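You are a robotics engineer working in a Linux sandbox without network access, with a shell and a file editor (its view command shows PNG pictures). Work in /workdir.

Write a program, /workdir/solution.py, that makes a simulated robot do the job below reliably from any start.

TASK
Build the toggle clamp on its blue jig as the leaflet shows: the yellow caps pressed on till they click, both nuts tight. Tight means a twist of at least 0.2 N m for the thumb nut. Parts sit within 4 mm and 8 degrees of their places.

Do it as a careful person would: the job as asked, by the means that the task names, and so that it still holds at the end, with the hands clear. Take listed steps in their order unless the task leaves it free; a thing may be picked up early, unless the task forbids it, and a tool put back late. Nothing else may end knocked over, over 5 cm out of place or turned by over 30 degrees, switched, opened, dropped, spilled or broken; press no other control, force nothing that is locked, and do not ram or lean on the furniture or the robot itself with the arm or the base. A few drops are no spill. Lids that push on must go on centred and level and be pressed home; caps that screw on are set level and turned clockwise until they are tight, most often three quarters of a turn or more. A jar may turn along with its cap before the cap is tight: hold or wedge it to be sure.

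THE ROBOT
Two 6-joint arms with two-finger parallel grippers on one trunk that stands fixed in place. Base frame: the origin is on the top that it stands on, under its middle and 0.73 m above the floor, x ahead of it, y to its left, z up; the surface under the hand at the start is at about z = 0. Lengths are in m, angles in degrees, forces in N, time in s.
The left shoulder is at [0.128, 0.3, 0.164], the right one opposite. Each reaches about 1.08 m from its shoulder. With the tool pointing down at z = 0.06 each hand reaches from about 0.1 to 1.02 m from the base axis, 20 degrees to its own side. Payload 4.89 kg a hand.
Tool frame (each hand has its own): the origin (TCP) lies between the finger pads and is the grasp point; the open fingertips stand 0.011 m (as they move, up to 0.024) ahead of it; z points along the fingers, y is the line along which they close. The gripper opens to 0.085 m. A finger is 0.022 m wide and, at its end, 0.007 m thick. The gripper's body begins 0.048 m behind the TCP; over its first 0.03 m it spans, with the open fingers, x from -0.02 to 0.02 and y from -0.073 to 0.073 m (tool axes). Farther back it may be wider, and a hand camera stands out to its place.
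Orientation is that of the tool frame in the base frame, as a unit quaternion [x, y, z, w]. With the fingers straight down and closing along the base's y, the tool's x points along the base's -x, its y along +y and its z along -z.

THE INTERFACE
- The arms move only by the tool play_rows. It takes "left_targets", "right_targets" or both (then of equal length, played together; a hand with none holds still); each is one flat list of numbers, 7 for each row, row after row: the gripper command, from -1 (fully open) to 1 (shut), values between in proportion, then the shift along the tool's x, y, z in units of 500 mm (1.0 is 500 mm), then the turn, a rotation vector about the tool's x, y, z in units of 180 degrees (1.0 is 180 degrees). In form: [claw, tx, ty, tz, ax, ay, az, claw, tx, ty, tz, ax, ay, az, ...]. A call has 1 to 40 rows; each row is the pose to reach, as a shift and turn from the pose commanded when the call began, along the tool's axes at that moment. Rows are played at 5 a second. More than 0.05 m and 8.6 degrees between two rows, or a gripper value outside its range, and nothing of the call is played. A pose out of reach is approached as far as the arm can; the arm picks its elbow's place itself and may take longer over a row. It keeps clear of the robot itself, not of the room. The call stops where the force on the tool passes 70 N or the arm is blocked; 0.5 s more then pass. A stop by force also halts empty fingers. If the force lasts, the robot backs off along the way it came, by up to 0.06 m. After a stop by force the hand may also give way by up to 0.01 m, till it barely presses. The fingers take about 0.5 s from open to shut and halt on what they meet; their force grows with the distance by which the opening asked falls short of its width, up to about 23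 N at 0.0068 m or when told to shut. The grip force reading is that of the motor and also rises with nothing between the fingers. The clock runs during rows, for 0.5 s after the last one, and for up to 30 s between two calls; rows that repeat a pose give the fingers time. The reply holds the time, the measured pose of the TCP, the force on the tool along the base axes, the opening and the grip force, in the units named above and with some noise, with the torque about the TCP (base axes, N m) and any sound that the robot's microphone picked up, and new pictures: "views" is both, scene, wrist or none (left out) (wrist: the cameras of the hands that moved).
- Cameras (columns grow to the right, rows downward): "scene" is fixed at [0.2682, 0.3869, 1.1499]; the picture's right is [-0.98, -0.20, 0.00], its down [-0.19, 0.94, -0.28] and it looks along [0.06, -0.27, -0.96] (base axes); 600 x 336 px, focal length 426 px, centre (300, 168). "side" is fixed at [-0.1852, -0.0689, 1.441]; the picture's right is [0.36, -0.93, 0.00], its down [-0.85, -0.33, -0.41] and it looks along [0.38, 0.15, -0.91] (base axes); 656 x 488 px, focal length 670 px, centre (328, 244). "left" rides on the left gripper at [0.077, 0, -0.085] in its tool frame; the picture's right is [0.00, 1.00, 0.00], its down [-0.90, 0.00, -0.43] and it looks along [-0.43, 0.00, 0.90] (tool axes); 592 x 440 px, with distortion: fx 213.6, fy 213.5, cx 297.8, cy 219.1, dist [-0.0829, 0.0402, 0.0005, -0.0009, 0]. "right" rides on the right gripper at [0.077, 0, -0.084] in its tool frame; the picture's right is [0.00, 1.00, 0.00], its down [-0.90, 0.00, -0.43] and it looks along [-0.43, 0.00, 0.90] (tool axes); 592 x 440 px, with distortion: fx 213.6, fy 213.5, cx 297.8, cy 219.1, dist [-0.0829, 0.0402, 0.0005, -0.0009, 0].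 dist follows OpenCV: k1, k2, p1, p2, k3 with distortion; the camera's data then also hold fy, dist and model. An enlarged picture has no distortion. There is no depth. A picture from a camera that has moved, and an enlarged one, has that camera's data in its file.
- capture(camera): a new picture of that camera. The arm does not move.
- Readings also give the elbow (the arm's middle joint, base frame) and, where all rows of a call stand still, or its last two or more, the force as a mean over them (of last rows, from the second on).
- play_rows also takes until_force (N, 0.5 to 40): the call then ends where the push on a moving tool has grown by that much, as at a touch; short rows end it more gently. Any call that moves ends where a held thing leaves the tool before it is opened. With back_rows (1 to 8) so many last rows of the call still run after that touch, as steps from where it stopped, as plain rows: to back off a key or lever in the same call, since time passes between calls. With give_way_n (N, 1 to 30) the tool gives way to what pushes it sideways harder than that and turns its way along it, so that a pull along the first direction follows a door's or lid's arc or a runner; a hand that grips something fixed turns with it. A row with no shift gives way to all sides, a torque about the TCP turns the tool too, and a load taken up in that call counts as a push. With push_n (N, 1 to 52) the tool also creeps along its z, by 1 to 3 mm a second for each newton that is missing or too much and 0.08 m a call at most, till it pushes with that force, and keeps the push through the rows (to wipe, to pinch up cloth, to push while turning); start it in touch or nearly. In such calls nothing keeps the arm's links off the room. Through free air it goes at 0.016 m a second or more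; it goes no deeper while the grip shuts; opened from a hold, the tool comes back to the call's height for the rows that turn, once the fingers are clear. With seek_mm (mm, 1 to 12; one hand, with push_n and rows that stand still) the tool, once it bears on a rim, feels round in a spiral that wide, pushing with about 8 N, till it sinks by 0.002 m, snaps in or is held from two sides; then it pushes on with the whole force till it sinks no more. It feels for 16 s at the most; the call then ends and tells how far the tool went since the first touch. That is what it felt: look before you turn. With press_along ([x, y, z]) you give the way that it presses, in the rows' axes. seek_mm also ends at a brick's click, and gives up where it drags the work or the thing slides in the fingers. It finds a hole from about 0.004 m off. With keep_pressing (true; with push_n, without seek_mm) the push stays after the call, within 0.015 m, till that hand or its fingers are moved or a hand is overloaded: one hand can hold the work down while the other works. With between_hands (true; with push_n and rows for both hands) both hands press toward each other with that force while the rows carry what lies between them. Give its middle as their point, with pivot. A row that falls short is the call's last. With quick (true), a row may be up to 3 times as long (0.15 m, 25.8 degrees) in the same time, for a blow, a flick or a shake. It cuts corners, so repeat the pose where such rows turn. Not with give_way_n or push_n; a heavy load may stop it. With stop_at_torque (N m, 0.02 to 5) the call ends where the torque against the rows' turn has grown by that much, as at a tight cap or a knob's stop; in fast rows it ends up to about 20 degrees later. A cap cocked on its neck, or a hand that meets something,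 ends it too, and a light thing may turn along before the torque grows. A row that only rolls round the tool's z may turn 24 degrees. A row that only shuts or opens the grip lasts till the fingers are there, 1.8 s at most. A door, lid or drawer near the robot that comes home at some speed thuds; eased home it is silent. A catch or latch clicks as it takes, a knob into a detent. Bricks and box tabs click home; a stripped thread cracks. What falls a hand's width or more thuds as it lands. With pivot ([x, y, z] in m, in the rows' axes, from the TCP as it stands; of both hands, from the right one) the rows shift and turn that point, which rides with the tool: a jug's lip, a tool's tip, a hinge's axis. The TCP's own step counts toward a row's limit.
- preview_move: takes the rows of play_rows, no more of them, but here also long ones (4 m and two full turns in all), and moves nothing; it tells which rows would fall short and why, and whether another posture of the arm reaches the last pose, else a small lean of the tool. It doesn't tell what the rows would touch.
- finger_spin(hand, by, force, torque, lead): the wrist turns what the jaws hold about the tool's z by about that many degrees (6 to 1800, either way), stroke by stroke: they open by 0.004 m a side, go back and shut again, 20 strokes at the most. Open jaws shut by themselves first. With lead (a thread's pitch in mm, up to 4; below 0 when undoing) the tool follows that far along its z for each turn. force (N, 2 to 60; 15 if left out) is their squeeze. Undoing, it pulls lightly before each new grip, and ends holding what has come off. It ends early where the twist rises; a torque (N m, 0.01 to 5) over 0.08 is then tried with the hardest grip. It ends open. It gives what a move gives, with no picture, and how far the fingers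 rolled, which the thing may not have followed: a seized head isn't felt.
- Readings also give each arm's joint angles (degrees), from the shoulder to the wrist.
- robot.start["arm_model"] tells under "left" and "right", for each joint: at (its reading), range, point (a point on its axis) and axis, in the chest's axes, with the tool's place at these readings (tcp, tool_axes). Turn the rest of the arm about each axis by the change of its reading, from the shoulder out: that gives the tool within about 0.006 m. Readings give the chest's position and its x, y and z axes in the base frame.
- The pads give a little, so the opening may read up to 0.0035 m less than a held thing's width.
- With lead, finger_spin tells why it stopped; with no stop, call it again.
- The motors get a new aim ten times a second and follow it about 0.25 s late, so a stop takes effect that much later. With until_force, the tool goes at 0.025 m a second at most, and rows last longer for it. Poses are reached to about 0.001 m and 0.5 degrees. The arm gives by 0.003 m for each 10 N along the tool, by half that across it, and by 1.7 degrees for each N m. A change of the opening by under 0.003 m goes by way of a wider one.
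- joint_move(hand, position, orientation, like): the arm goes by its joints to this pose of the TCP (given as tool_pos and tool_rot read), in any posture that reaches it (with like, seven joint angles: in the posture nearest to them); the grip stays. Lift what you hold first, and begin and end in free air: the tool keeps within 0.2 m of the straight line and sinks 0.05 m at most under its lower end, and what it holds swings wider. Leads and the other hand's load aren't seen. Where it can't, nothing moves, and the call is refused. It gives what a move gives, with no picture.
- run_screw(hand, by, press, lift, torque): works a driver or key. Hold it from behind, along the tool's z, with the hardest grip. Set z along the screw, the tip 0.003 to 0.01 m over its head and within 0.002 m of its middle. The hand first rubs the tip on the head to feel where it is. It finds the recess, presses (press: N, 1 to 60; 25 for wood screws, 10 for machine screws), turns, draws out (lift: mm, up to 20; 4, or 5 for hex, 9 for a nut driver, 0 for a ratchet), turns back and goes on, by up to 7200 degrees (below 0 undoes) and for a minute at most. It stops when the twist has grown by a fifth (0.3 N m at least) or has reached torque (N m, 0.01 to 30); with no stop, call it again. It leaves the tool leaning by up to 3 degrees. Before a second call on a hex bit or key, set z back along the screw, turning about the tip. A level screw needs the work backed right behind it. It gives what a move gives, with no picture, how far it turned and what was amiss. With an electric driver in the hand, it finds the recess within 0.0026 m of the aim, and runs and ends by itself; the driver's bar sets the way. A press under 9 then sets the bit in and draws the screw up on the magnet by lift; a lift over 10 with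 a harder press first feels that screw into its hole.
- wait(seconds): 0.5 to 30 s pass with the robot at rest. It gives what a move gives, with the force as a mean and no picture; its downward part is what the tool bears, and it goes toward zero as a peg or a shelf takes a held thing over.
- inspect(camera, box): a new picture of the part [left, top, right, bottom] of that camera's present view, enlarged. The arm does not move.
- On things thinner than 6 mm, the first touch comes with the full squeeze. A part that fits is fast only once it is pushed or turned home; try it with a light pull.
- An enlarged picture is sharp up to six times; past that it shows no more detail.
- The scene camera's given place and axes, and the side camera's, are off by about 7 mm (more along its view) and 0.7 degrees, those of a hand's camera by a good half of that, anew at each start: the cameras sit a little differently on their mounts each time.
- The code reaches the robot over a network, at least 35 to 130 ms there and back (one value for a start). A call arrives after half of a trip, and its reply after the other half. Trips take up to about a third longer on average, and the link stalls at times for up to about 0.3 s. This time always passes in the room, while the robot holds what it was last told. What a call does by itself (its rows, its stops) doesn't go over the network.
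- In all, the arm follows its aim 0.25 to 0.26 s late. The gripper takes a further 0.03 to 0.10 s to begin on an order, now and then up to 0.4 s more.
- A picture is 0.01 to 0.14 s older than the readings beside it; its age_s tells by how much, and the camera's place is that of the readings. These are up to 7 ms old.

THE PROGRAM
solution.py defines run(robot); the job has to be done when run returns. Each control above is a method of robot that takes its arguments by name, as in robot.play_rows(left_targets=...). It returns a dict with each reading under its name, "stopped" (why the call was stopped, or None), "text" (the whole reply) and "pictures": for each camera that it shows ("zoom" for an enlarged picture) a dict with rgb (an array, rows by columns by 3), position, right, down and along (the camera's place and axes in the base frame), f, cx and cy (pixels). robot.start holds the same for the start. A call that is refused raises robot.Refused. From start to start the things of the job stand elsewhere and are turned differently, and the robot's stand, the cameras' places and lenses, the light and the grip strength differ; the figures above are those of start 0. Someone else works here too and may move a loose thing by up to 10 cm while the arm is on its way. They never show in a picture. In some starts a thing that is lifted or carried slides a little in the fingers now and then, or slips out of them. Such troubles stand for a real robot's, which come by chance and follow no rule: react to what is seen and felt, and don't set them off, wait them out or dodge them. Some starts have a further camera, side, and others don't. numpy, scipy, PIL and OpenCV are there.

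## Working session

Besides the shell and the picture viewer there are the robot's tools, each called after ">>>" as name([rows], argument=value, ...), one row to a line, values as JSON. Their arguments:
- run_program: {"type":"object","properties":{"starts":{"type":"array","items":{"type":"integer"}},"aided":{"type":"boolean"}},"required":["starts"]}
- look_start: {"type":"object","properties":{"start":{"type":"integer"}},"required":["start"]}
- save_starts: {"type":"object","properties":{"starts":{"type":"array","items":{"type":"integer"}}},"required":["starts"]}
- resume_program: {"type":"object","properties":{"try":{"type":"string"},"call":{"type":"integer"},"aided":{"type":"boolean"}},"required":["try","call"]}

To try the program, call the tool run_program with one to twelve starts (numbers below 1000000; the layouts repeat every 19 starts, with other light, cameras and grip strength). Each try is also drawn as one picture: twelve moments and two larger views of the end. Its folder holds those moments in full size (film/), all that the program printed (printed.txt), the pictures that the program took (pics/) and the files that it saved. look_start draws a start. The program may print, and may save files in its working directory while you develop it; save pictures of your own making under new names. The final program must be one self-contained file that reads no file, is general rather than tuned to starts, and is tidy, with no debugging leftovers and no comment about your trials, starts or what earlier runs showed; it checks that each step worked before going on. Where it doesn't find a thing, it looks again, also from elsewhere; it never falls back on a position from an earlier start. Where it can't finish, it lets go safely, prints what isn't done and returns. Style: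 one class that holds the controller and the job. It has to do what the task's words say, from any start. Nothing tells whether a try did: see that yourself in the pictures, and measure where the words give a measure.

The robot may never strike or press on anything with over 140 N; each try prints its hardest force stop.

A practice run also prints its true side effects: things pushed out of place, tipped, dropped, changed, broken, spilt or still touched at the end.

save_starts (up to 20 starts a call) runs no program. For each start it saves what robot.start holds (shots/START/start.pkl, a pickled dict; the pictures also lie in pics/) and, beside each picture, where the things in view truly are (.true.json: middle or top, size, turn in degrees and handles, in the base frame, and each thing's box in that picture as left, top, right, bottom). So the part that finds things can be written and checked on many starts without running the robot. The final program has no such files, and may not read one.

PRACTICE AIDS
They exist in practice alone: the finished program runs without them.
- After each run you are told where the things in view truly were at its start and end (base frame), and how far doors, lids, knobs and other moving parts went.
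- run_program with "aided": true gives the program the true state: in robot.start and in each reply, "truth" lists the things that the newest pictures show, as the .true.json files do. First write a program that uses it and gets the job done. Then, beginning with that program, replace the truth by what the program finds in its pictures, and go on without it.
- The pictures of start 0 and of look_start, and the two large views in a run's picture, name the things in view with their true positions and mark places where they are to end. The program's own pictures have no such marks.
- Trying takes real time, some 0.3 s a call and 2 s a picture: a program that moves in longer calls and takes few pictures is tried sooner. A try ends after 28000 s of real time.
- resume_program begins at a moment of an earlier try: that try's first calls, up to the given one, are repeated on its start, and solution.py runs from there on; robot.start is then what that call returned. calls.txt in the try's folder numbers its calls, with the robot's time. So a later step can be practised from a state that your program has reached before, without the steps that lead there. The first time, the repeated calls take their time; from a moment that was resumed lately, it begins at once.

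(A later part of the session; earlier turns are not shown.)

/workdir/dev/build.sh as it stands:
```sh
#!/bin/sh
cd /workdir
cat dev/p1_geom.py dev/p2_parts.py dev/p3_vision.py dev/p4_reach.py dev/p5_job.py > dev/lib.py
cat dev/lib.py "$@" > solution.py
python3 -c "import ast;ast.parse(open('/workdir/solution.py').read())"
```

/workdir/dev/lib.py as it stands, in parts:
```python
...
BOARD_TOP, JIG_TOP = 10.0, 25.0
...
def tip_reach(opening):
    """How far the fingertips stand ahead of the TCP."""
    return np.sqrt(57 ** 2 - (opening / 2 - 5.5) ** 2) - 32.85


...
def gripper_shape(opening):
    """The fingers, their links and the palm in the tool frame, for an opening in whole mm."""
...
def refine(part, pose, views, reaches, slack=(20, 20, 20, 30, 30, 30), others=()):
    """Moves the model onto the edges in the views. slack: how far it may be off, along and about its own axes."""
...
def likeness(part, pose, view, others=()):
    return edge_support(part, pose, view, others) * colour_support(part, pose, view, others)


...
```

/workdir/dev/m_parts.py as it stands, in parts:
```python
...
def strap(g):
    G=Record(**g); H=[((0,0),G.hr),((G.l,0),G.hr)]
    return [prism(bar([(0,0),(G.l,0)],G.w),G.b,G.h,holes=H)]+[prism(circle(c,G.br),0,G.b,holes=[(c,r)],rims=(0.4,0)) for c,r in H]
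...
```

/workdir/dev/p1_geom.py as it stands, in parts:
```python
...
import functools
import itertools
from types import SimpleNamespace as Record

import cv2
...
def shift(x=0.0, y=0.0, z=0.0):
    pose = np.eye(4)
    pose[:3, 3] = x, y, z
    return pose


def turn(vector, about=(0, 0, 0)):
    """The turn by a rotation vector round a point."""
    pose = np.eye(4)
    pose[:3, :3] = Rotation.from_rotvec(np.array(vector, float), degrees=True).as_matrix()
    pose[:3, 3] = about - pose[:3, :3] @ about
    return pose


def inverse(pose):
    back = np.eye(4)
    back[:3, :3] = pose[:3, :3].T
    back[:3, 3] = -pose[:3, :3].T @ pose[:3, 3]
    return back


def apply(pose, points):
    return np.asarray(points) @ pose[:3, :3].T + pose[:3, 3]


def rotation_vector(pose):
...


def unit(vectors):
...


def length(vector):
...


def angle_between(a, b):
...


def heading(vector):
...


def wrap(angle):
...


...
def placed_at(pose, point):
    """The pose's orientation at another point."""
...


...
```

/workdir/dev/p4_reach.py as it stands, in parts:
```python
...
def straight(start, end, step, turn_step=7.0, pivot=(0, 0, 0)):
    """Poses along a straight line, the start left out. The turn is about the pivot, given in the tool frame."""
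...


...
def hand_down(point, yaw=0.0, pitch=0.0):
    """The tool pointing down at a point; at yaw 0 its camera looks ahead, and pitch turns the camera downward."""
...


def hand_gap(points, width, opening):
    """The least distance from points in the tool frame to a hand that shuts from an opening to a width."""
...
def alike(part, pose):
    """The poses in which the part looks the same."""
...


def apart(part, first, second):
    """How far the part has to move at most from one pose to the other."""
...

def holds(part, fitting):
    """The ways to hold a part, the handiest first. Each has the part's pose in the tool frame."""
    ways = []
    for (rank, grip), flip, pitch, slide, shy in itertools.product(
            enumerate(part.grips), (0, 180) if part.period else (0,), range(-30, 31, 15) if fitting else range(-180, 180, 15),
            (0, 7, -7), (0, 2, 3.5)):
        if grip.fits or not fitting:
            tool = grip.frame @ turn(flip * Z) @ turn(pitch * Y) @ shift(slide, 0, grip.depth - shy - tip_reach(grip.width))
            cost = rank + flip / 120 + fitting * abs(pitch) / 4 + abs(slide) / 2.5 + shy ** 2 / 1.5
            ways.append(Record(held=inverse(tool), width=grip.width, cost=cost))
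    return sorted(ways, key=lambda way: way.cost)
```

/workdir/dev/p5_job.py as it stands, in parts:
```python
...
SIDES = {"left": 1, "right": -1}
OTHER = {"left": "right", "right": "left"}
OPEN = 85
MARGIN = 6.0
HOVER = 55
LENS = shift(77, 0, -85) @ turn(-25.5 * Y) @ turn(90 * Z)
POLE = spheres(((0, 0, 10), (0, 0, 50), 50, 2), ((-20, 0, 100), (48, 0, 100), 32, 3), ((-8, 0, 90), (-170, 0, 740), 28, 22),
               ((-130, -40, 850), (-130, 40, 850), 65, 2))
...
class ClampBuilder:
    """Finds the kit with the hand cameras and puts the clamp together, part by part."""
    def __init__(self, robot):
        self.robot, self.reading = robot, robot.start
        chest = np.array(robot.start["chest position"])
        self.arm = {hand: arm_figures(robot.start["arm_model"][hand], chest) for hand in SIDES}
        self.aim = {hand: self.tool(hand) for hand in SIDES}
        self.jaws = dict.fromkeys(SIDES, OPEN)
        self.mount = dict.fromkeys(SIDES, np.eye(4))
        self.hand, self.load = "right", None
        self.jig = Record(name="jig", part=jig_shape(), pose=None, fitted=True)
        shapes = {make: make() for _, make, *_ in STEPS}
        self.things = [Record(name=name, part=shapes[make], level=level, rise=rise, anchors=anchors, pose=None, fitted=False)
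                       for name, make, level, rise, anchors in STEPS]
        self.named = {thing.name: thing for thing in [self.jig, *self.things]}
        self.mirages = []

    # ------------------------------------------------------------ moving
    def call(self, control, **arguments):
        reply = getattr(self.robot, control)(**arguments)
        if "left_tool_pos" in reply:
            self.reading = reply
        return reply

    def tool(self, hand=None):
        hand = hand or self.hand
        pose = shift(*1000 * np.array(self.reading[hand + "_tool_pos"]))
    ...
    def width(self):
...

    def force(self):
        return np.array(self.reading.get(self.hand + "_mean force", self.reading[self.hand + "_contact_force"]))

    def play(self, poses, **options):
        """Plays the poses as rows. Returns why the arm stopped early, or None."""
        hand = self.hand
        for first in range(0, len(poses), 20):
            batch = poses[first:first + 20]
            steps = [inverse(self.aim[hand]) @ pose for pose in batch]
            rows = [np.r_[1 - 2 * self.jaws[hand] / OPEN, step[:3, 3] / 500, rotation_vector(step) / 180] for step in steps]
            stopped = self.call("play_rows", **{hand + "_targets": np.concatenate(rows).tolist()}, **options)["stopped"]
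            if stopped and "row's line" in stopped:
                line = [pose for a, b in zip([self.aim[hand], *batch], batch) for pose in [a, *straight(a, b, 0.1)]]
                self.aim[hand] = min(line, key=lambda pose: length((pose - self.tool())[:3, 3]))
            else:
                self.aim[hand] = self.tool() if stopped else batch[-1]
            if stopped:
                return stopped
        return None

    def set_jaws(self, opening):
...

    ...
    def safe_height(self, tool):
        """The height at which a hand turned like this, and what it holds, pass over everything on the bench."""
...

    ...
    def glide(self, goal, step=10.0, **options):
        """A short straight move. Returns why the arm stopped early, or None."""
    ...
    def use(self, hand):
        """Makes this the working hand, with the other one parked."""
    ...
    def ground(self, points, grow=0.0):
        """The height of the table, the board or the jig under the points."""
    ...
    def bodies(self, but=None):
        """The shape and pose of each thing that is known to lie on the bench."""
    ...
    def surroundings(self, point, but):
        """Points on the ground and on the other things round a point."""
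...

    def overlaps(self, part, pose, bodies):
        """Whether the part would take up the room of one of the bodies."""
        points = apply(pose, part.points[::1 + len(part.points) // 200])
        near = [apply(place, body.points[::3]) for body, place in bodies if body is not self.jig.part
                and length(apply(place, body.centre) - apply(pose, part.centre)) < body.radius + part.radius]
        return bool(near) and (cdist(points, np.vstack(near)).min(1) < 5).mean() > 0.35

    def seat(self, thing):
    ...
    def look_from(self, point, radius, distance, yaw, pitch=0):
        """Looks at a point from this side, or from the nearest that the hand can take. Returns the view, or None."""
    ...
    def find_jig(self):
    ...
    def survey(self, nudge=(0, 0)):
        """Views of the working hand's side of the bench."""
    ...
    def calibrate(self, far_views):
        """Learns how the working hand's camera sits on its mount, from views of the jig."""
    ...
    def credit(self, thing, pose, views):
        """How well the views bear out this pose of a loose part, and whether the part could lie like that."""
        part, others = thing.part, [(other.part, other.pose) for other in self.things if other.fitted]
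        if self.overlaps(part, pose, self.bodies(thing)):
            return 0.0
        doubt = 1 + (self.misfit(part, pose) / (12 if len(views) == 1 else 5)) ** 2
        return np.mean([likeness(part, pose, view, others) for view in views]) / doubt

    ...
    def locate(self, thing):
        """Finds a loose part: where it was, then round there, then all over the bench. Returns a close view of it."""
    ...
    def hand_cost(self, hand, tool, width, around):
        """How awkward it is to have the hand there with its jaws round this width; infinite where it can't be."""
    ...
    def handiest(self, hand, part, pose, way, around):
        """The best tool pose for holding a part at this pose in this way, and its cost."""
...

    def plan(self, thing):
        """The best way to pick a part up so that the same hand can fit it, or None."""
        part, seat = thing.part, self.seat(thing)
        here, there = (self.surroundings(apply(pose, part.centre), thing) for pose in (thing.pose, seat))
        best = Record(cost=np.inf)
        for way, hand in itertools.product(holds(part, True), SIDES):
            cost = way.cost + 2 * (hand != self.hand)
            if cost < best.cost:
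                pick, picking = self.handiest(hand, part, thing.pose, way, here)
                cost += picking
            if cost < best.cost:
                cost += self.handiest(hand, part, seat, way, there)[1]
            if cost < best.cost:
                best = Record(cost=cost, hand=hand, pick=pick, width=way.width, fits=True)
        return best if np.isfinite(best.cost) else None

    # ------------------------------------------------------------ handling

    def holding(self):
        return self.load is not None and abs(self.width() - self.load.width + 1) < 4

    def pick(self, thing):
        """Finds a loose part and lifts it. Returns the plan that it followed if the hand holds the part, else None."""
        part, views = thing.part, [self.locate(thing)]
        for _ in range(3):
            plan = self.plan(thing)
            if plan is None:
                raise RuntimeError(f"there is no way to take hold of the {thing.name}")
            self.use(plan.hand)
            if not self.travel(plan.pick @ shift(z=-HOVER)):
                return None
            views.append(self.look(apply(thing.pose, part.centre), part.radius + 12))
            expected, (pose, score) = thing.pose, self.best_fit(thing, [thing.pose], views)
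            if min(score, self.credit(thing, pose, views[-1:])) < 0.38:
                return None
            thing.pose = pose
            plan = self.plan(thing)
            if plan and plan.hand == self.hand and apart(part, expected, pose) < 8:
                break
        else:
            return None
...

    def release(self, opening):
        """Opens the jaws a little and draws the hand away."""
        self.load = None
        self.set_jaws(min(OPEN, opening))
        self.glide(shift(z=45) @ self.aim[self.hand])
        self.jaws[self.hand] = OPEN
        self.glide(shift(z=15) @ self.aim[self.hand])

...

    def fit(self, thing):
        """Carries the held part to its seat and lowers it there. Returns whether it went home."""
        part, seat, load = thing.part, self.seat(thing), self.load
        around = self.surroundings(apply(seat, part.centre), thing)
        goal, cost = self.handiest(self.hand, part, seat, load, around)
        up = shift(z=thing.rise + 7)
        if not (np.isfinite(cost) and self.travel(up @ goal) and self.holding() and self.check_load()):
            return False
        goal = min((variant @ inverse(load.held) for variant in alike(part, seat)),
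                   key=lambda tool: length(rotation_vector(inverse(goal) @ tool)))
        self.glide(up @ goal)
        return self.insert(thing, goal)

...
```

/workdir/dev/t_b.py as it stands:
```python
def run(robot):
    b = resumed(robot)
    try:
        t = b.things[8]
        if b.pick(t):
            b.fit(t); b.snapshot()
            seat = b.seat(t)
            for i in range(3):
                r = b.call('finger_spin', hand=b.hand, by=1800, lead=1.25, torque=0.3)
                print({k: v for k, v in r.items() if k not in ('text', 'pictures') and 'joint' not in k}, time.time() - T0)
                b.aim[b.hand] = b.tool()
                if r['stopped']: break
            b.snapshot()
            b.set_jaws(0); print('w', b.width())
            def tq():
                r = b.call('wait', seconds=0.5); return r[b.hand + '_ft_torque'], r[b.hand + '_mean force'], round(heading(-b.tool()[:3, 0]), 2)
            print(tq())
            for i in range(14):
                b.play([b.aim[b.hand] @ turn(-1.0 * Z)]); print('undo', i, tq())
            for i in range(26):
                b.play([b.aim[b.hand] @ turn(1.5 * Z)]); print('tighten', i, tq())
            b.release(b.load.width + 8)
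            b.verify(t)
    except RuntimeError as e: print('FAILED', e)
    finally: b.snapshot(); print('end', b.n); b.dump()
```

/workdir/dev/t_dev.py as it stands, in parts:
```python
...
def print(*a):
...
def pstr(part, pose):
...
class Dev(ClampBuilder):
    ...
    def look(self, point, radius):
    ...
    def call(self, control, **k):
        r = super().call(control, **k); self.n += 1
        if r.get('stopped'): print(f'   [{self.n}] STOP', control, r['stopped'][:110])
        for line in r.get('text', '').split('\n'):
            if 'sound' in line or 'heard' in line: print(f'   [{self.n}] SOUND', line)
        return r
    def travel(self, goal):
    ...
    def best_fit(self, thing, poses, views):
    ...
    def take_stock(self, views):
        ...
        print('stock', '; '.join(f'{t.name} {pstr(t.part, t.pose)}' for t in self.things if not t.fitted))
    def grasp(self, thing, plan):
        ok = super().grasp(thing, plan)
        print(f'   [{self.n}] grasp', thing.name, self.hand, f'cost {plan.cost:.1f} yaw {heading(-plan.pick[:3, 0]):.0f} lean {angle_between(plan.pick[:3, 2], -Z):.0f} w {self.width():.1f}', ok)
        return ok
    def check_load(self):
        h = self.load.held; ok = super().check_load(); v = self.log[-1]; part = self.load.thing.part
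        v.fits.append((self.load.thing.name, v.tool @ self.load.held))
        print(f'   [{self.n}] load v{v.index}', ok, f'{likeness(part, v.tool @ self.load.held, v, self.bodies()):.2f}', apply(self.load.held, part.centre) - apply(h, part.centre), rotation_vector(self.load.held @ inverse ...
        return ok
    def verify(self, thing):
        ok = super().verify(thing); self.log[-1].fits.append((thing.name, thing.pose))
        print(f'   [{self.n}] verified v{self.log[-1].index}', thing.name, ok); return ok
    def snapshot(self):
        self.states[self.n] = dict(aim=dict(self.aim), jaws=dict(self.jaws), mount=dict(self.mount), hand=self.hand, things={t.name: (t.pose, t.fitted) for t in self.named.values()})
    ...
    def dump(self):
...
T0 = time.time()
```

```bash
cd /workdir
python3 - <<'E'
p='/workdir/dev/p4_reach.py'; s=open(p).read()
i=s.index("def holds(part, fitting):")
s=s[:i]+'''def holds(part, fitting):
    """The ways to hold a part, for fitting it or just for moving it. Each has the part's pose in the tool frame."""
    pitches, slides = range(-30, 31, 15) if fitting else range(-180, 180, 15), (0, 7, -7)
    if fitting and part.name == "nut":
        pitches, slides = [0], [0]
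    ways = []
    for (rank, grip), flip, pitch, slide, shy in itertools.product(
            enumerate(part.grips), (0, 180) if part.period else (0,), pitches, slides, (0, 2, 3.5)):
        if grip.fits or not fitting:
            tool = grip.frame @ turn(flip * Z) @ turn(pitch * Y) @ shift(slide, 0, grip.depth - shy - tip_reach(grip.width))
            cost = rank + flip / 120 + fitting * abs(pitch) / 4 + abs(slide) / 2.5 + shy ** 2 / 1.5
            ways.append(Record(held=inverse(tool), width=grip.width, cost=cost))
    return sorted(ways, key=lambda way: way.cost)


def set_upright(part, way):
    """The pose over level ground at which a part held this way is best let go to end upright, and its cost."""
    tool = inverse(way.held)
    hand = apply(tool, gripper_shape(round(way.width) + 8).points[::3])
    slant, axis = angle_between(-tool[:3, 2], Z), unit(np.cross(Z, tool[:3, 2]))
    choices = []
    for tilt in np.linspace(max(0, slant - 50), slant, 8):
        pose = turn(tilt * axis) @ shift(*-part.centre)
        bottom = (part.points @ pose[2, :3]).min()
        fall = max(0, bottom + 1.5 - (hand @ pose[2, :3]).min())
        choices.append((shift(z=fall - bottom - pose[2, 3]) @ pose, (tilt / 15) ** 2 + (slant - tilt) / 15 + fall))
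    return min(choices, key=lambda choice: choice[1])
'''
open(p,'w').write(s)

p='/workdir/dev/p5_job.py'; s=open(p).read()
s=s.replace('''HOVER = 55
''','''HOVER = 55
THREAD_PITCH, THREAD_LENGTH, NUT_TORQUE = 1.25, 7.5, 0.32
''')
s=s.replace('''        self.mirages = []
''','''        self.mirages, self.snapped = [], False
''')
s=s.replace('''            self.reading = reply
        return reply
''','''            self.reading = reply
        for sound in re.findall(r"snap|click|pop", str(reply.get("heard"))):
            self.snapped = sound != "pop"
        return reply
''')
s=s.replace('''    def force(self):
        return np.array(self.reading.get(self.hand + "_mean force", self.reading[self.hand + "_contact_force"]))

''','')
s=s.replace('''            if stopped:
                return stopped
        return None
''','''            if self.load and not self.holding():
                self.lose_load()
                return stopped or "the hand is empty"
            if stopped:
                return stopped
        return None
''')
s=s.replace('''            if self.load and not self.holding():
''','''            if self.load and ("left the tool" in str(stopped) or not self.holding(self.load.width)):
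''')
s=s.replace('''    def overlaps(self, part, pose, bodies):
        """Whether the part would take up the room of one of the bodies."""
        points = apply(pose, part.points[::1 + len(part.points) // 200])
        near = [apply(place, body.points[::3]) for body, place in bodies if body is not self.jig.part
                and length(apply(place, body.centre) - apply(pose, part.centre)) < body.radius + part.radius]
        return bool(near) and (cdist(points, np.vstack(near)).min(1) < 5).mean() > 0.35
''','''    def overlaps(self, thing, pose):
        """Whether the part would take up the room of another one, whose pose is only roughly known while it is loose."""
        points, middle = apply(pose, thing.part.points[::1 + len(thing.part.points) // 200]), apply(pose, thing.part.centre)
        for other in self.things:
            if other is not thing and other.pose is not None \\
                    and length(apply(other.pose, other.part.centre) - middle) < other.part.radius + thing.part.radius:
                gaps = cdist(points, apply(other.pose, other.part.points)).min(1)
                if (gaps < 2.5).mean() > 0.5 or not other.fitted and (gaps < 5).mean() > 0.35:
                    return True
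        return False
''')
s=s.replace("self.overlaps(part, pose, self.bodies(thing))","self.overlaps(thing, pose)")
i=s.index("    def plan(self, thing):"); j=s.index("    def grasp(self, thing, plan):"); k=s.index("    def release(self, opening):"); l=s.index("    def check_load(self):"); m=s.index("    def fit(self, thing):")
plan='''    def plan(self, thing):
        """The best way to pick a part up: so that the same hand can fit it, else so that it can be laid down better."""
        part, seat = thing.part, self.seat(thing)
        here, there = (self.surroundings(apply(pose, part.centre), thing) for pose in (thing.pose, seat))
        best = Record(cost=np.inf)
        for fitting in (True, False):
            for way, hand in itertools.product(holds(part, fitting), SIDES):
                cost = way.cost + 2 * (hand != self.hand)
                if cost < best.cost:
                    pick, picking = self.handiest(hand, part, thing.pose, way, here)
                    cost += picking
                if cost < best.cost:
                    cost += self.handiest(hand, part, seat, way, there)[1] if fitting else set_upright(part, way)[1]
                if cost < best.cost:
                    best = Record(cost=cost, hand=hand, pick=pick, width=way.width, fits=fitting)
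            if np.isfinite(best.cost):
                return best
        return None

    def free_spots(self, part):
        """Points on the board, the roomiest and nearest first."""
        spots = apply(self.jig.pose, [(30 + side * out, y, BOARD_TOP - JIG_TOP)
                                      for side in (1, -1) for out in range(190, 320, 30) for y in range(-30, 160, 30)])
        taken = np.vstack([apply(pose, body.points[::10]) for body, pose in self.bodies()])
        room = cdist(spots[:, :2], taken[:, :2]).min(1) - part.radius
        way = np.linalg.norm((spots - self.aim[self.hand][:3, 3])[:, :2], axis=1)
        return spots[np.argsort(way / 25 - np.minimum(room, 45))][:20]

    # ------------------------------------------------------------ handling

    def holding(self, width):
        return abs(self.width() - width + 1) < 4

    def lose_load(self):
        """Notes that the part has left the fingers, and where to look for it first."""
        load, self.load, self.jaws[self.hand] = self.load, None, OPEN
        part, pose = load.thing.part, self.tool() @ load.held
        for place in (load.origin, self.seat(load.thing)):
            if length((apply(pose, part.centre) - apply(place, part.centre))[:2]) < 40:
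                load.thing.pose = place
                return
        points = apply(pose, part.points)
        load.thing.pose = shift(z=(self.ground(points) - points[:, 2]).max()) @ pose

    def pick(self, thing):
        """Finds a loose part and grips it. Returns whether it is in the hand and can be fitted as it is held."""
        part, views = thing.part, [self.locate(thing)]
        plan = self.plan(thing)
        for _ in range(3):
            if plan is None:
                break
            self.use(plan.hand)
            if not self.travel(plan.pick @ shift(z=-HOVER)):
                break
            views.append(self.look(apply(thing.pose, part.centre), part.radius + 12))
            expected, (pose, score) = thing.pose, self.best_fit(thing, [thing.pose], views)
            if min(score, self.credit(thing, pose, views[-1:])) < 0.38:
                break
            thing.pose = pose
            plan = self.plan(thing)
            if plan and plan.hand == self.hand and apart(part, expected, pose) < 8:
                return self.grasp(thing, plan) and plan.fits
        return False

    def grasp(self, thing, plan):
        above, near = plan.pick @ shift(z=-HOVER), plan.pick @ shift(z=-18)
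        if length(rotation_vector(inverse(self.aim[self.hand]) @ above)) > 20 and not self.travel(above):
            return False
        around = self.surroundings(plan.pick[:3, 3], thing)
        points = apply(inverse(plan.pick), np.vstack([around.ground, around.things]))
        spare = next((spare for spare in (18, 14, 10) if hand_gap(points, plan.width, plan.width + spare) > 0.8), 7)
        self.jaws[self.hand] = min(OPEN, plan.width + spare)
        self.glide(above)
        self.play(straight(above, near, 10) + straight(near, plan.pick, 2), until_force=4)
        if length((self.aim[self.hand] - plan.pick)[:3, 3]) < 2.5:
            self.set_jaws(0)
            if self.holding(plan.width):
                held = inverse(self.tool()) @ thing.pose
                held[1, 3] = (inverse(plan.pick) @ thing.pose)[1, 3]
                self.load, thing.pose = Record(thing=thing, width=plan.width, held=held, origin=thing.pose), None
                return True
        self.release(plan.width + spare)
        return False

'''
put='''    def put_down(self):
        """Lays the held part on a free spot of the board, as upright as the hold allows."""
        load, thing = self.load, self.load.thing
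        self.travel(placed_at(self.aim[self.hand], (*self.aim[self.hand][:2, 3], self.safe_height(self.aim[self.hand]))))
        if self.load:
            self.check_load()
        lying = set_upright(thing.part, load)[0]
        for spot in self.free_spots(thing.part):
            around, now = self.surroundings(spot, thing), heading(-self.aim[self.hand][:3, 0])
            tools = [shift(*spot) @ turn(yaw * Z) @ lying @ inverse(load.held) for yaw in range(0, 360, 30)]
            costs = [self.hand_cost(self.hand, tool, load.width, around) + abs(wrap(heading(-tool[:3, 0]) - now)) / 200
                     for tool in tools]
            tool = tools[np.argmin(costs)]
            if self.load and np.isfinite(min(costs)) and self.travel(shift(z=20) @ tool):
                self.glide(tool, 1.5, until_force=3)
                thing.pose = shift(*spot) @ turn(heading((tool @ load.held)[:3, 0]) * Z) @ shift(*-thing.part.centre * (1, 1, 0))
                self.release(load.width + 12)
            if self.load is None:
                return
        raise RuntimeError(f"there is no place to put the {thing.name} down")

'''
rest='''    # ------------------------------------------------------------ fitting

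    def fit(self, thing):
        """Carries the held part to its seat and makes it fast there. Returns whether that was done."""
        part, seat, load = thing.part, self.seat(thing), self.load
        around, up = self.surroundings(apply(seat, part.centre), thing), shift(z=thing.rise + 7)
        for _ in range(2):
            goal, cost = self.handiest(self.hand, part, seat, load, around)
            if not (np.isfinite(cost) and self.travel(up @ goal) and self.check_load()):
                return False
            goal = min((variant @ inverse(load.held) for variant in alike(part, seat)),
                       key=lambda tool: length(rotation_vector(inverse(goal) @ tool)))
            if not self.fits_as_held(goal, around) or self.glide(up @ goal):
                return False
            self.snapped = False
            if self.insert(thing, goal) and (part.name != "cap" or self.press_home()):
                return self.screw_on(thing) if part.name == "nut" else self.let_go(thing)
            if not self.load or self.glide(shift(z=(up @ goal - self.aim[self.hand])[2, 3]) @ self.aim[self.hand], 5):
                return False
        return False

    def fits_as_held(self, goal, around):
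        """Whether the hand has room at the goal, however the part has shifted in it. A nut must lie on the tool's axis."""
        load = self.load
        if load.thing.part.name == "nut" and (length(apply(load.held, load.thing.part.centre)[:2]) > 1.6
                                              or angle_between(load.held[:3, 2], -Z) > 5):
            return False
        return (angle_between(goal[:3, 2], -Z) < 45
                and hand_gap(apply(inverse(goal), np.vstack([around.ground, around.things])), load.width, load.width + 4) > -1)

    def insert(self, thing, goal):
        """Lowers the held part over its pins, feeling for them if it meets a rim. Returns whether it got all the way."""
        allowed = {"nut": THREAD_LENGTH + 1, "cap": 3.5}.get(thing.part.name, 1.8)
        heights = np.r_[np.arange(thing.rise + 3, thing.rise - 6, -1), np.arange(thing.rise - 6, 3, -2.5), np.arange(3, -2.1, -1)]
        for feeling in (False, True):
            if feeling:
                self.play([self.aim[self.hand]] * 3, push_n=10, seek_mm=3, press_along=(-self.aim[self.hand][2, :3]).tolist())
                self.aim[self.hand] = self.tool()
                goal = placed_at(goal, (*self.tool()[:2, 3], goal[2, 3]))
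            below = heights[heights < self.aim[self.hand][2, 3] - goal[2, 3]]
            if self.load:
                self.play([shift(z=z) @ goal for z in np.unique(below)[::-1]], until_force=8)
            if not self.load or self.tool()[2, 3] - goal[2, 3] < allowed:
                break
        return bool(self.load) and self.tool()[2, 3] - goal[2, 3] < allowed

    def press_home(self):
        """Presses the held cap down, a little harder each time, till it clicks."""
        for force in (12, 16, 21):
            if self.load and not self.snapped:
                self.glide(shift(z=-2 - force / 2.5) @ self.aim[self.hand], 0.7, until_force=force)
        return self.snapped

    def spin(self, degrees):
        """Turns the nut between the fingers, clockwise from above. Returns whether the twist rose to the full torque."""
        reply = self.call("finger_spin", hand=self.hand, by=degrees, lead=np.copysign(THREAD_PITCH, degrees), torque=NUT_TORQUE)
        self.aim[self.hand], self.jaws[self.hand] = self.tool(), self.width()
        return "torque asked for" in str(reply["stopped"])

    def screw_on(self, thing):
        """Runs the nut down its stud till it is tight on the strap. A nut that won't go down is taken off again."""
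        part, seat, load, height = thing.part, self.seat(thing), self.load, THREAD_LENGTH
        self.load = None
        for degrees in (360, 1440, 720, 720):
            tight = self.spin(degrees)
            expected = max(0, height - THREAD_PITCH * degrees / 360)
            view = self.look(apply(seat, part.centre), 30)
            fits = [refine(part, shift(z=z) @ seat, [view], (2, 1.5, 1, 0.7, 0.5), (0.4, 0.4, 5, 0.5, 0.5, 1))
                    for z in (expected, (expected + height) / 2, height)]
            thing.pose = max(fits, key=lambda pose: likeness(part, pose, view))
            height = thing.pose[2, 3] - seat[2, 3]
            if likeness(part, thing.pose, view) < 0.4 or height > expected + 3 or tight:
                break
            grip = (*thing.pose[:2, 3], thing.pose[2, 3] + 6.5 + tip_reach(load.width))
            self.glide(hand_down(grip, heading(-self.aim[self.hand][:3, 0])))
        if not (tight and height < 2):
            self.spin(-1800)
            if not self.holding(load.width):
                self.spin(-900)
            if not self.holding(load.width):
                raise RuntimeError(f"the {thing.name} could be neither tightened nor taken off")
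            self.load, self.jaws[self.hand], thing.pose = load, 0, None
            return False
        self.release(load.width + 10)
        thing.fitted = True
        return True

    def let_go(self, thing):
        """Leaves the part in its seat. Returns whether it is seen to sit there, at once or from another side."""
        part, seat = thing.part, self.seat(thing)
        self.release(self.width() + 8)
        middle, others = apply(seat, part.centre), self.bodies(thing)
        views = [self.look(middle, part.radius + 8)]
        for aside in (90, -180, None):
            thing.pose = refine(part, seat, views, (3, 2, 1.5, 1, 0.7, 0.5), (3, 3, 3, 3, 3, 3), others)
            if apart(part, thing.pose, seat) < 2.5 and np.mean([likeness(part, thing.pose, view, others) for view in views]) > 0.4:
                thing.pose = refine(part, seat, views, (1.5, 1, 0.7, 0.5), (1, 1, 0.01, 0.01, 0.01, 1), others)
                thing.fitted = True
                break
            if aside:
                view = self.look_from(middle, part.radius + 15, 150 + part.radius, heading(-self.aim[self.hand][:3, 0]) + aside, -12)
                views += [view] if view else []
        return thing.fitted

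    # ------------------------------------------------------------ the whole job

    def prepare(self):
        self.jig.pose, views = self.find_jig(), []
        for hand in (self.hand, OTHER[self.hand]):
            self.use(hand)
            far_views = self.survey()
            self.calibrate(far_views)
            views += far_views
        self.take_stock(views)

    def build(self, thing):
        for _ in range(8):
            if self.pick(thing) and self.fit(thing):
                return
            if self.load:
                self.put_down()
        raise RuntimeError(f"the {thing.name} could not be fitted")

    def clear_hands(self):
        if self.load:
            self.put_down()
        self.use(OTHER[self.hand])

    def run(self):
        try:
            self.prepare()
            for thing in self.things:
                self.build(thing)
        except (RuntimeError, self.robot.Refused) as trouble:
            print(f"Stopped: {trouble}.")
        try:
            self.clear_hands()
        except (RuntimeError, self.robot.Refused) as trouble:
            print(f"The hands are not clear: {trouble}.")
        missing = [thing.name for thing in self.things if not thing.fitted]
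        print("Not done: " + ", ".join(missing) + "." if missing else "The clamp is built: both caps clicked, both nuts are tight.")
'''
s=s[:i]+plan+s[k:l]+put+s[l:m]+rest
open(p,'w').write(s)
p='/workdir/dev/p1_geom.py'; s=open(p).read()
s=s.replace("import itertools\n","import itertools\nimport re\n"); open(p,'w').write(s)

p='/workdir/dev/t_dev.py'; s=open(p).read()
i=s.index("    def verify(self"); j=s.index("    def snapshot")
s=s[:i]+'''    def let_go(self, thing):
        seat = self.seat(thing); n = len(self.log); ok = super().let_go(thing); part = thing.part
        p = refine(part, seat, self.log[n:], (3, 2, 1.5, 1, 0.7, 0.5), (3, 3, 3, 3, 3, 3), self.bodies(thing))
        for v in self.log[n:]: v.fits.append((thing.name, p))
        print(f'   [{self.n}] verified v{n}+{len(self.log) - n - 1}', thing.name, ok, f'apart {apart(part, p, seat):.1f}', np.array([likeness(part, p, v, self.bodies(thing)) for v in self.log[n:]]), (thing.pose - seat)[:3, 3]); return ok
    def insert(self, thing, goal):
        n = self.n; ok = super().insert(thing, goal)
        print(f'   [{self.n}] insert', thing.name, ok, 'calls', self.n - n, (self.tool() - goal)[:3, 3], self.reading[self.hand + '_contact_force']); return ok
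    def spin(self, degrees):
        ok = super().spin(degrees)
        print(f'   [{self.n}] spin', degrees, ok, self.reading.get('fingers rolled'), self.tool()[:3, 3], f'w {self.width():.1f}'); return ok
    def screw_on(self, thing):
        seat = self.seat(thing); ok = super().screw_on(thing)
        print(f'   [{self.n}] screwed', thing.name, ok, thing.pose is not None and (thing.pose - seat)[:3, 3]); return ok
    def lose_load(self):
        t = self.load.thing; super().lose_load(); print(f'   [{self.n}] LOST', t.name, self.tool()[:3, 3], pstr(t.part, t.pose))
    def put_down(self):
        t = self.load.thing; super().put_down(); print(f'   [{self.n}] PUT DOWN', t.name, pstr(t.part, t.pose))
    def fits_as_held(self, goal, around):
        ok = super().fits_as_held(goal, around)
        if not ok: print('   NOT AS HELD', apply(self.load.held, self.load.thing.part.centre), angle_between(goal[:3, 2], -Z))
        return ok
    def plan(self, thing):
        p = super().plan(thing)
        if p is None: print('   NO PLAN', thing.name, pstr(thing.part, thing.pose))
        return p
'''+s[j:]
s=s.replace("if r.get('stopped'): print","if r.get('stopped') and \"row's line\" not in r['stopped'] and 'torque asked' not in r['stopped']: print")
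s=s.replace("f'cost {plan.cost:.1f} yaw","f'fits {plan.fits} cost {plan.cost:.1f} yaw")
s=s.replace("        if r.get('stopped') and","        if 'seek_mm' in k: print(f'   [{self.n}] SEEK', r['text'][-300:].split('head pan')[-1].replace('\\n', ' | '))\n        if r.get('stopped') and")
open(p,'w').write(s)
open('/workdir/dev/t_full.py','w').write('''def run(robot):
    b = Dev(robot)
    try: b.run()
    except Exception:
        import traceback; print(traceback.format_exc()); raise
    finally: b.snapshot(); print('end', b.n, b.reading['clock'], round(time.time() - T0)); b.dump()
''')
E
dev/build.sh dev/t_dev.py dev/t_full.py; cd dev; cat > o_right.py <<'E'
from off import *
s=1
d=load(f'../tmp/survey{s}.pkl'); b=ClampBuilder(Record(start=pickle.load(open(f'../shots/{s}/start.pkl','rb')))); b.jig.pose=d['jig']
for t in b.things:
    for rest in t.part.rests[1:]:
        if t.name.startswith('right'): break
        p=shift(400,-200,0)@turn(35*Z)@rest@shift(*-t.part.centre); p=shift(z=10-apply(p,t.part.points)[:,2].min())@p; t.pose=p
        t0=time.time(); pl=b.plan(t)
        if pl:
            way=Record(held=inverse(pl.pick)@p,width=pl.width); q,c=set_upright(t.part,way)
            print(t.name,rotation_vector(rest).round(),pl.hand,pl.fits,round(pl.cost,1),'w',pl.width,'lean',round(angle_between(pl.pick[:3,2],-Z)),'-> tilt',round(angle_between(q[:3,2],Z)),'lean',round(angle_between((q@inverse(way.held))[:3,2],-Z)),'fall',apply(q,t.part.points)[:,2].min().round(1),f'{time.time()-t0:.1f}s')
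        else: print(t.name,rotation_vector(rest).round(),None,f'{time.time()-t0:.1f}s')
    t.pose=b.seat(t); t.fitted=True
E
python3 o_right.py
```

```text
foot [90.  0.  0.] None 0.9s
foot [-161.   -0.   -0.] right False 40.5 w 6 lean 48 -> tilt 85 lean 50 fall 0.0 8.3s
arm [-116.  101.   -0.] right False 40.6 w 18 lean 51 -> tilt 85 lean 50 fall 0.0 5.8s
link [-27.  86.   0.] right False 11.9 w 62 lean 15 -> tilt 32 lean 43 fall 0.6 2.2s
link [ 27. -86.   0.] right False 11.9 w 62 lean 15 -> tilt 32 lean 43 fall 0.6 2.5s
link [-153.  -47.   -0.] right False 23.0 w 18 lean 55 -> tilt 55 lean 50 fall -0.0 7.7s
handle [180.   0.   0.] right False 51.8 w 21.7 lean 45 -> tilt 85 lean 50 fall 0.0 4.4s
handle [67. 60.  0.] None 0.7s
left cap [90.  0.  0.] right False 11.6 w 16 lean 15 -> tilt 25 lean 50 fall 3.7 7.6s
left cap [180.   0.   0.] right False 52.1 w 16 lean 45 -> tilt 85 lean 50 fall 9.4 13.9s
left cap [45.  0.  0.] right True 10.9 w 16 lean 45 -> tilt 0 lean 0 fall -0.0 3.8s
strap [0. 8. 0.] right True 3.6 w 19 lean 8 -> tilt 0 lean 0 fall -0.0 0.4s
strap [180.   0.   0.] None 9.3s
strap [90.  0.  0.] None 0.6s
left nut [25.  0.  0.] right True 4.3 w 26 lean 25 -> tilt 0 lean 0 fall -0.0 0.4s
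left nut [50.  0.  0.] right True 7.3 w 26 lean 50 -> tilt 0 lean 0 fall -0.0 0.3s
left nut [90.  0.  0.] right False 8.1 w 26 lean 45 -> tilt 19 lean 26 fall 0.0 3.6s
left nut [180.   0.   0.] right False 54.0 w 26 lean 45 -> tilt 85 lean 50 fall 2.9 13.0s
```

>>> run_program(starts=[0,2,3,4,5,6,8,11,12,13,15,16])

```text
start 0: the program ran to its end; ended at 885 s after 302 calls; force stops 0; side effects: tc link is still touched; picture: runs/014_start0/film.png
truly, at the start (base frame, m): clamp foot middle [0.297, 0.333, 0.032], turned -127.0 degrees; clamp arm middle [0.548, 0.133, 0.023], turned 4.0 degrees; short link middle [0.186, 0.391, 0.015], turned -58.0 degrees; clamp handle middle [0.425, -0.276, 0.017], turned 178.0 degrees; cover strap middle [0.553, 0.015, 0.014], turned -134.0 degrees; pivot cap middle [0.22, 0.167, 0.016], turned -20.0 degrees; pivot cap middle [0.169, 0.097, 0.006], turned 34.0 degrees; thumb nut middle [0.235, -0.194, 0.017], turned -79.0 degrees; thumb nut middle [0.42, -0.169, 0.017], turned 70.0 degrees; toggle clamp leaflet middle [0.649, 0.43, 0.133], turned -91.0 degrees; clamp jig middle [0.35, 0.07, 0.025], turned -90.0 degrees; toggle clamp kit board middle [0.373, 0.07, 0.006], turned -90.0 degrees
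truly, at the end (base frame, m): clamp foot middle [0.298, 0.063, 0.047], turned -90.0 degrees; clamp arm middle [0.349, 0.137, 0.045], turned -90.0 degrees; short link middle [0.148, 0.36, 0.021], turned -59.0 degrees; clamp handle middle [0.425, -0.276, 0.017], turned 178.0 degrees; cover strap middle [0.553, 0.015, 0.014], turned -134.0 degrees; pivot cap middle [0.22, 0.167, 0.016], turned -20.0 degrees; pivot cap middle [0.169, 0.097, 0.006], turned 34.0 degrees; thumb nut middle [0.235, -0.194, 0.017], turned -79.0 degrees; thumb nut middle [0.42, -0.169, 0.017], turned 70.0 degrees; clamp jig middle [0.35, 0.07, 0.025], turned -90.0 degrees; toggle clamp kit board middle [0.373, 0.07, 0.006], turned -90.0 degrees

start 2: the simulator could not run this start; take another

start 3: the simulator could not run this start; take another

start 4: the program ran to its end; ended at 789 s after 281 calls; force stops 0; side effects: tc link is still touched; picture: runs/014_start4/film.png
truly, at the start (base frame, m): clamp foot middle [0.306, 0.233, 0.032], turned 63.0 degrees; clamp arm middle [0.443, 0.284, 0.025], turned -121.0 degrees; short link middle [0.182, 0.235, 0.015], turned -47.0 degrees; clamp handle middle [0.572, -0.322, 0.012], turned -155.0 degrees; cover strap middle [0.172, -0.168, 0.008], turned 57.0 degrees; pivot cap middle [0.493, -0.107, 0.016], turned 8.0 degrees; pivot cap middle [0.157, -0.002, 0.006], turned 16.0 degrees; thumb nut middle [0.177, -0.059, 0.007], turned 17.0 degrees; thumb nut middle [0.224, -0.282, 0.017], turned 101.0 degrees; toggle clamp leaflet middle [0.645, 0.31, 0.133], turned -90.0 degrees; clamp jig middle [0.35, -0.03, 0.025], turned -90.0 degrees; toggle clamp kit board middle [0.373, -0.03, 0.006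], turned -90.0 degrees
truly, at the end (base frame, m): clamp foot middle [0.298, -0.036, 0.047], turned -89.0 degrees; clamp arm middle [0.349, 0.039, 0.045], turned -91.0 degrees; short link middle [0.181, 0.235, 0.048], turned -48.0 degrees; clamp handle middle [0.572, -0.322, 0.011], turned -154.0 degrees; cover strap middle [0.172, -0.168, 0.008], turned 57.0 degrees; pivot cap middle [0.493, -0.107, 0.016], turned 8.0 degrees; pivot cap middle [0.157, -0.002, 0.006], turned 16.0 degrees; thumb nut middle [0.177, -0.059, 0.007], turned 17.0 degrees; thumb nut middle [0.224, -0.282, 0.017], turned 101.0 degrees; clamp jig middle [0.35, -0.029, 0.025], turned -90.0 degrees; toggle clamp kit board middle [0.373, -0.03, 0.006], turned -90.0 degrees

start 5: the program ran to its end; ended at 1183 s after 275 calls; force stops 0; side effects: none; picture: runs/014_start5/film.png
truly, at the start (base frame, m): clamp foot middle [0.169, 0.188, 0.028], turned 173.0 degrees; clamp arm middle [0.258, 0.415, 0.025], turned 30.0 degrees; short link middle [0.533, 0.11, 0.025], turned 154.0 degrees; clamp handle middle [0.5, -0.263, 0.017], turned -80.0 degrees; cover strap middle [0.299, -0.299, 0.014], turned -57.0 degrees; pivot cap middle [0.147, -0.167, 0.006], turned 24.0 degrees; pivot cap middle [0.137, 0.104, 0.006], turned 22.0 degrees; thumb nut middle [0.514, -0.036, 0.017], turned 128.0 degrees; thumb nut middle [0.408, -0.306, 0.017], turned 87.0 degrees; toggle clamp leaflet middle [0.651, 0.394, 0.133], turned -91.0 degrees; toggle clamp kit board middle [0.373, 0.07, 0.006], turned -90.0 degrees; clamp jig middle [0.35, 0.07, 0.025], turned -90.0 degrees
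truly, at the end (base frame, m): clamp foot middle [0.299, 0.062, 0.047], turned -89.0 degrees; clamp arm middle [0.349, 0.137, 0.045], turned -90.0 degrees; short link middle [0.335, 0.031, 0.045], turned -90.0 degrees; clamp handle middle [0.387, 0.016, 0.047], turned -90.0 degrees; cover strap middle [0.313, 0.062, 0.05], turned 90.0 degrees; pivot cap middle [0.355, 0.038, 0.059], turned 29.0 degrees; pivot cap middle [0.343, 0.078, 0.059], turned 21.0 degrees; thumb nut middle [0.313, 0.025, 0.066], turned 85.0 degrees; thumb nut middle [0.313, 0.1, 0.066], turned 47.0 degrees

start 6: the program ran to its end; ended at 986 s after 244 calls; force stops 0; side effects: none; picture: runs/014_start6/film.png
truly, at the start (base frame, m): clamp foot middle [0.179, 0.306, 0.028], turned 114.0 degrees; clamp arm middle [0.387, 0.391, 0.025], turned 97.0 degrees; short link middle [0.168, 0.047, 0.015], turned -86.0 degrees; clamp handle middle [0.481, -0.211, 0.017], turned -42.0 degrees; cover strap middle [0.186, -0.143, 0.008], turned 82.0 degrees; pivot cap middle [0.333, -0.294, 0.016], turned -6.0 degrees; pivot cap middle [0.083, -0.152, 0.006], turned -111.0 degrees; thumb nut middle [0.308, -0.229, 0.017], turned 104.0 degrees; thumb nut middle [0.283, -0.29, 0.017], turned -138.0 degrees; toggle clamp leaflet middle [0.645, 0.41, 0.133], turned -90.0 degrees; clamp jig middle [0.351, 0.07, 0.025], turned -90.0 degrees; toggle clamp kit board middle [0.373, 0.07, 0.006], turned -90.0 degrees
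truly, at the end (base frame, m): clamp foot middle [0.299, 0.062, 0.047], turned -91.0 degrees; clamp arm middle [0.35, 0.137, 0.045], turned -89.0 degrees; short link middle [0.334, 0.032, 0.045], turned -90.0 degrees; clamp handle middle [0.388, 0.016, 0.047], turned -90.0 degrees; cover strap middle [0.313, 0.062, 0.05], turned 90.0 degrees; pivot cap middle [0.344, 0.078, 0.059], turned -3.0 degrees; pivot cap middle [0.355, 0.038, 0.059], turned -112.0 degrees; thumb nut middle [0.314, 0.1, 0.066], turned 75.0 degrees; thumb nut middle [0.313, 0.025, 0.066], turned -160.0 degrees

start 8: the program ran to its end; ended at 290 s after 79 calls; force stops 0; side effects: none; picture: runs/014_start8/film.png
truly, at the start (base frame, m): clamp foot middle [0.176, 0.338, 0.022], turned 87.0 degrees; clamp arm middle [0.416, 0.397, 0.025], turned 6.0 degrees; short link middle [0.281, 0.318, 0.025], turned 75.0 degrees; clamp handle middle [0.554, -0.086, 0.013], turned -87.0 degrees; cover strap middle [0.561, 0.102, 0.013], turned 54.0 degrees; pivot cap middle [0.167, -0.1, 0.006], turned 61.0 degrees; pivot cap middle [0.223, -0.162, 0.016], turned -73.0 degrees; thumb nut middle [0.292, -0.16, 0.017], turned -43.0 degrees; thumb nut middle [0.445, -0.296, 0.017], turned 2.0 degrees; toggle clamp leaflet middle [0.652, 0.443, 0.133], turned -90.0 degrees; clamp jig middle [0.35, 0.07, 0.025], turned -90.0 degrees; toggle clamp kit board middle [0.373, 0.07, 0.006], turned -90.0 degrees
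truly, at the end (base frame, m): clamp foot middle [0.176, 0.338, 0.022], turned 87.0 degrees; clamp arm middle [0.416, 0.397, 0.025], turned 6.0 degrees; short link middle [0.281, 0.318, 0.025], turned 75.0 degrees; clamp handle middle [0.554, -0.086, 0.013], turned -87.0 degrees; cover strap middle [0.561, 0.102, 0.013], turned 54.0 degrees; pivot cap middle [0.167, -0.1, 0.006], turned 61.0 degrees; pivot cap middle [0.223, -0.162, 0.016], turned -73.0 degrees; thumb nut middle [0.292, -0.16, 0.017], turned -43.0 degrees; thumb nut middle [0.445, -0.296, 0.017], turned 2.0 degrees

start 11: the simulator could not run this start; take another

start 12: the simulator could not run this start; take another

start 13: the program did not end by itself; ended at 116 s after 40 calls; force stops 0; side effects: none; picture: runs/014_start13/film.png
truly, at the start (base frame, m): clamp foot middle [0.236, 0.469, 0.029], turned 2.0 degrees; clamp arm middle [0.43, 0.341, 0.025], turned -171.0 degrees; short link middle [0.182, 0.323, 0.015], turned 113.0 degrees; clamp handle middle [0.57, -0.181, 0.007], turned -143.0 degrees; cover strap middle [0.515, 0.079, 0.014], turned 29.0 degrees; pivot cap middle [0.273, -0.251, 0.016], turned 86.0 degrees; pivot cap middle [0.334, -0.285, 0.016], turned -104.0 degrees; thumb nut middle [0.199, -0.067, 0.007], turned 29.0 degrees; thumb nut middle [0.48, -0.045, 0.017], turned -150.0 degrees; toggle clamp leaflet middle [0.645, 0.41, 0.133], turned -90.0 degrees; clamp jig middle [0.35, 0.07, 0.025], turned -90.0 degrees; toggle clamp kit board middle [0.373, 0.07, 0.006], turned -90.0 degrees
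truly, at the end (base frame, m): clamp foot middle [0.236, 0.469, 0.029], turned 2.0 degrees; clamp arm middle [0.43, 0.341, 0.025], turned -171.0 degrees; short link middle [0.182, 0.323, 0.015], turned 113.0 degrees; clamp handle middle [0.57, -0.181, 0.007], turned -143.0 degrees; cover strap middle [0.515, 0.079, 0.014], turned 29.0 degrees; pivot cap middle [0.273, -0.251, 0.016], turned 86.0 degrees; pivot cap middle [0.334, -0.285, 0.016], turned -104.0 degrees; thumb nut middle [0.199, -0.067, 0.007], turned 29.0 degrees; thumb nut middle [0.48, -0.045, 0.017], turned -150.0 degrees; toggle clamp leaflet middle [0.645, 0.41, 0.133], turned -90.0 degrees

start 15: the simulator could not run this start; take another

start 16: the program ran to its end; ended at 461 s after 119 calls; force stops 0; side effects: none; picture: runs/014_start16/film.png
truly, at the start (base frame, m): clamp foot middle [0.215, 0.349, 0.032], turned 13.0 degrees; clamp arm middle [0.424, 0.347, 0.025], turned -96.0 degrees; short link middle [0.334, 0.361, 0.023], turned -6.0 degrees; clamp handle middle [0.481, -0.382, 0.017], turned 139.0 degrees; cover strap middle [0.293, -0.395, 0.014], turned -139.0 degrees; pivot cap middle [0.082, -0.175, 0.006], turned 66.0 degrees; pivot cap middle [0.579, -0.057, 0.006], turned 44.0 degrees; thumb nut middle [0.203, -0.336, 0.009], turned 38.0 degrees; thumb nut middle [0.184, -0.262, 0.007], turned -54.0 degrees; toggle clamp leaflet middle [0.645, 0.31, 0.133], turned -90.0 degrees; toggle clamp kit board middle [0.373, -0.03, 0.006], turned -90.0 degrees; clamp jig middle [0.35, -0.03, 0.025], turned -90.0 degrees
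truly, at the end (base frame, m): clamp foot middle [0.215, 0.349, 0.032], turned 13.0 degrees; clamp arm middle [0.424, 0.347, 0.025], turned -96.0 degrees; short link middle [0.334, 0.361, 0.023], turned -6.0 degrees; clamp handle middle [0.481, -0.382, 0.017], turned 139.0 degrees; cover strap middle [0.293, -0.395, 0.014], turned -139.0 degrees; pivot cap middle [0.082, -0.175, 0.006], turned 66.0 degrees; pivot cap middle [0.579, -0.057, 0.006], turned 44.0 degrees; thumb nut middle [0.203, -0.336, 0.009], turned 38.0 degrees; thumb nut middle [0.184, -0.262, 0.007], turned -54.0 degrees
```

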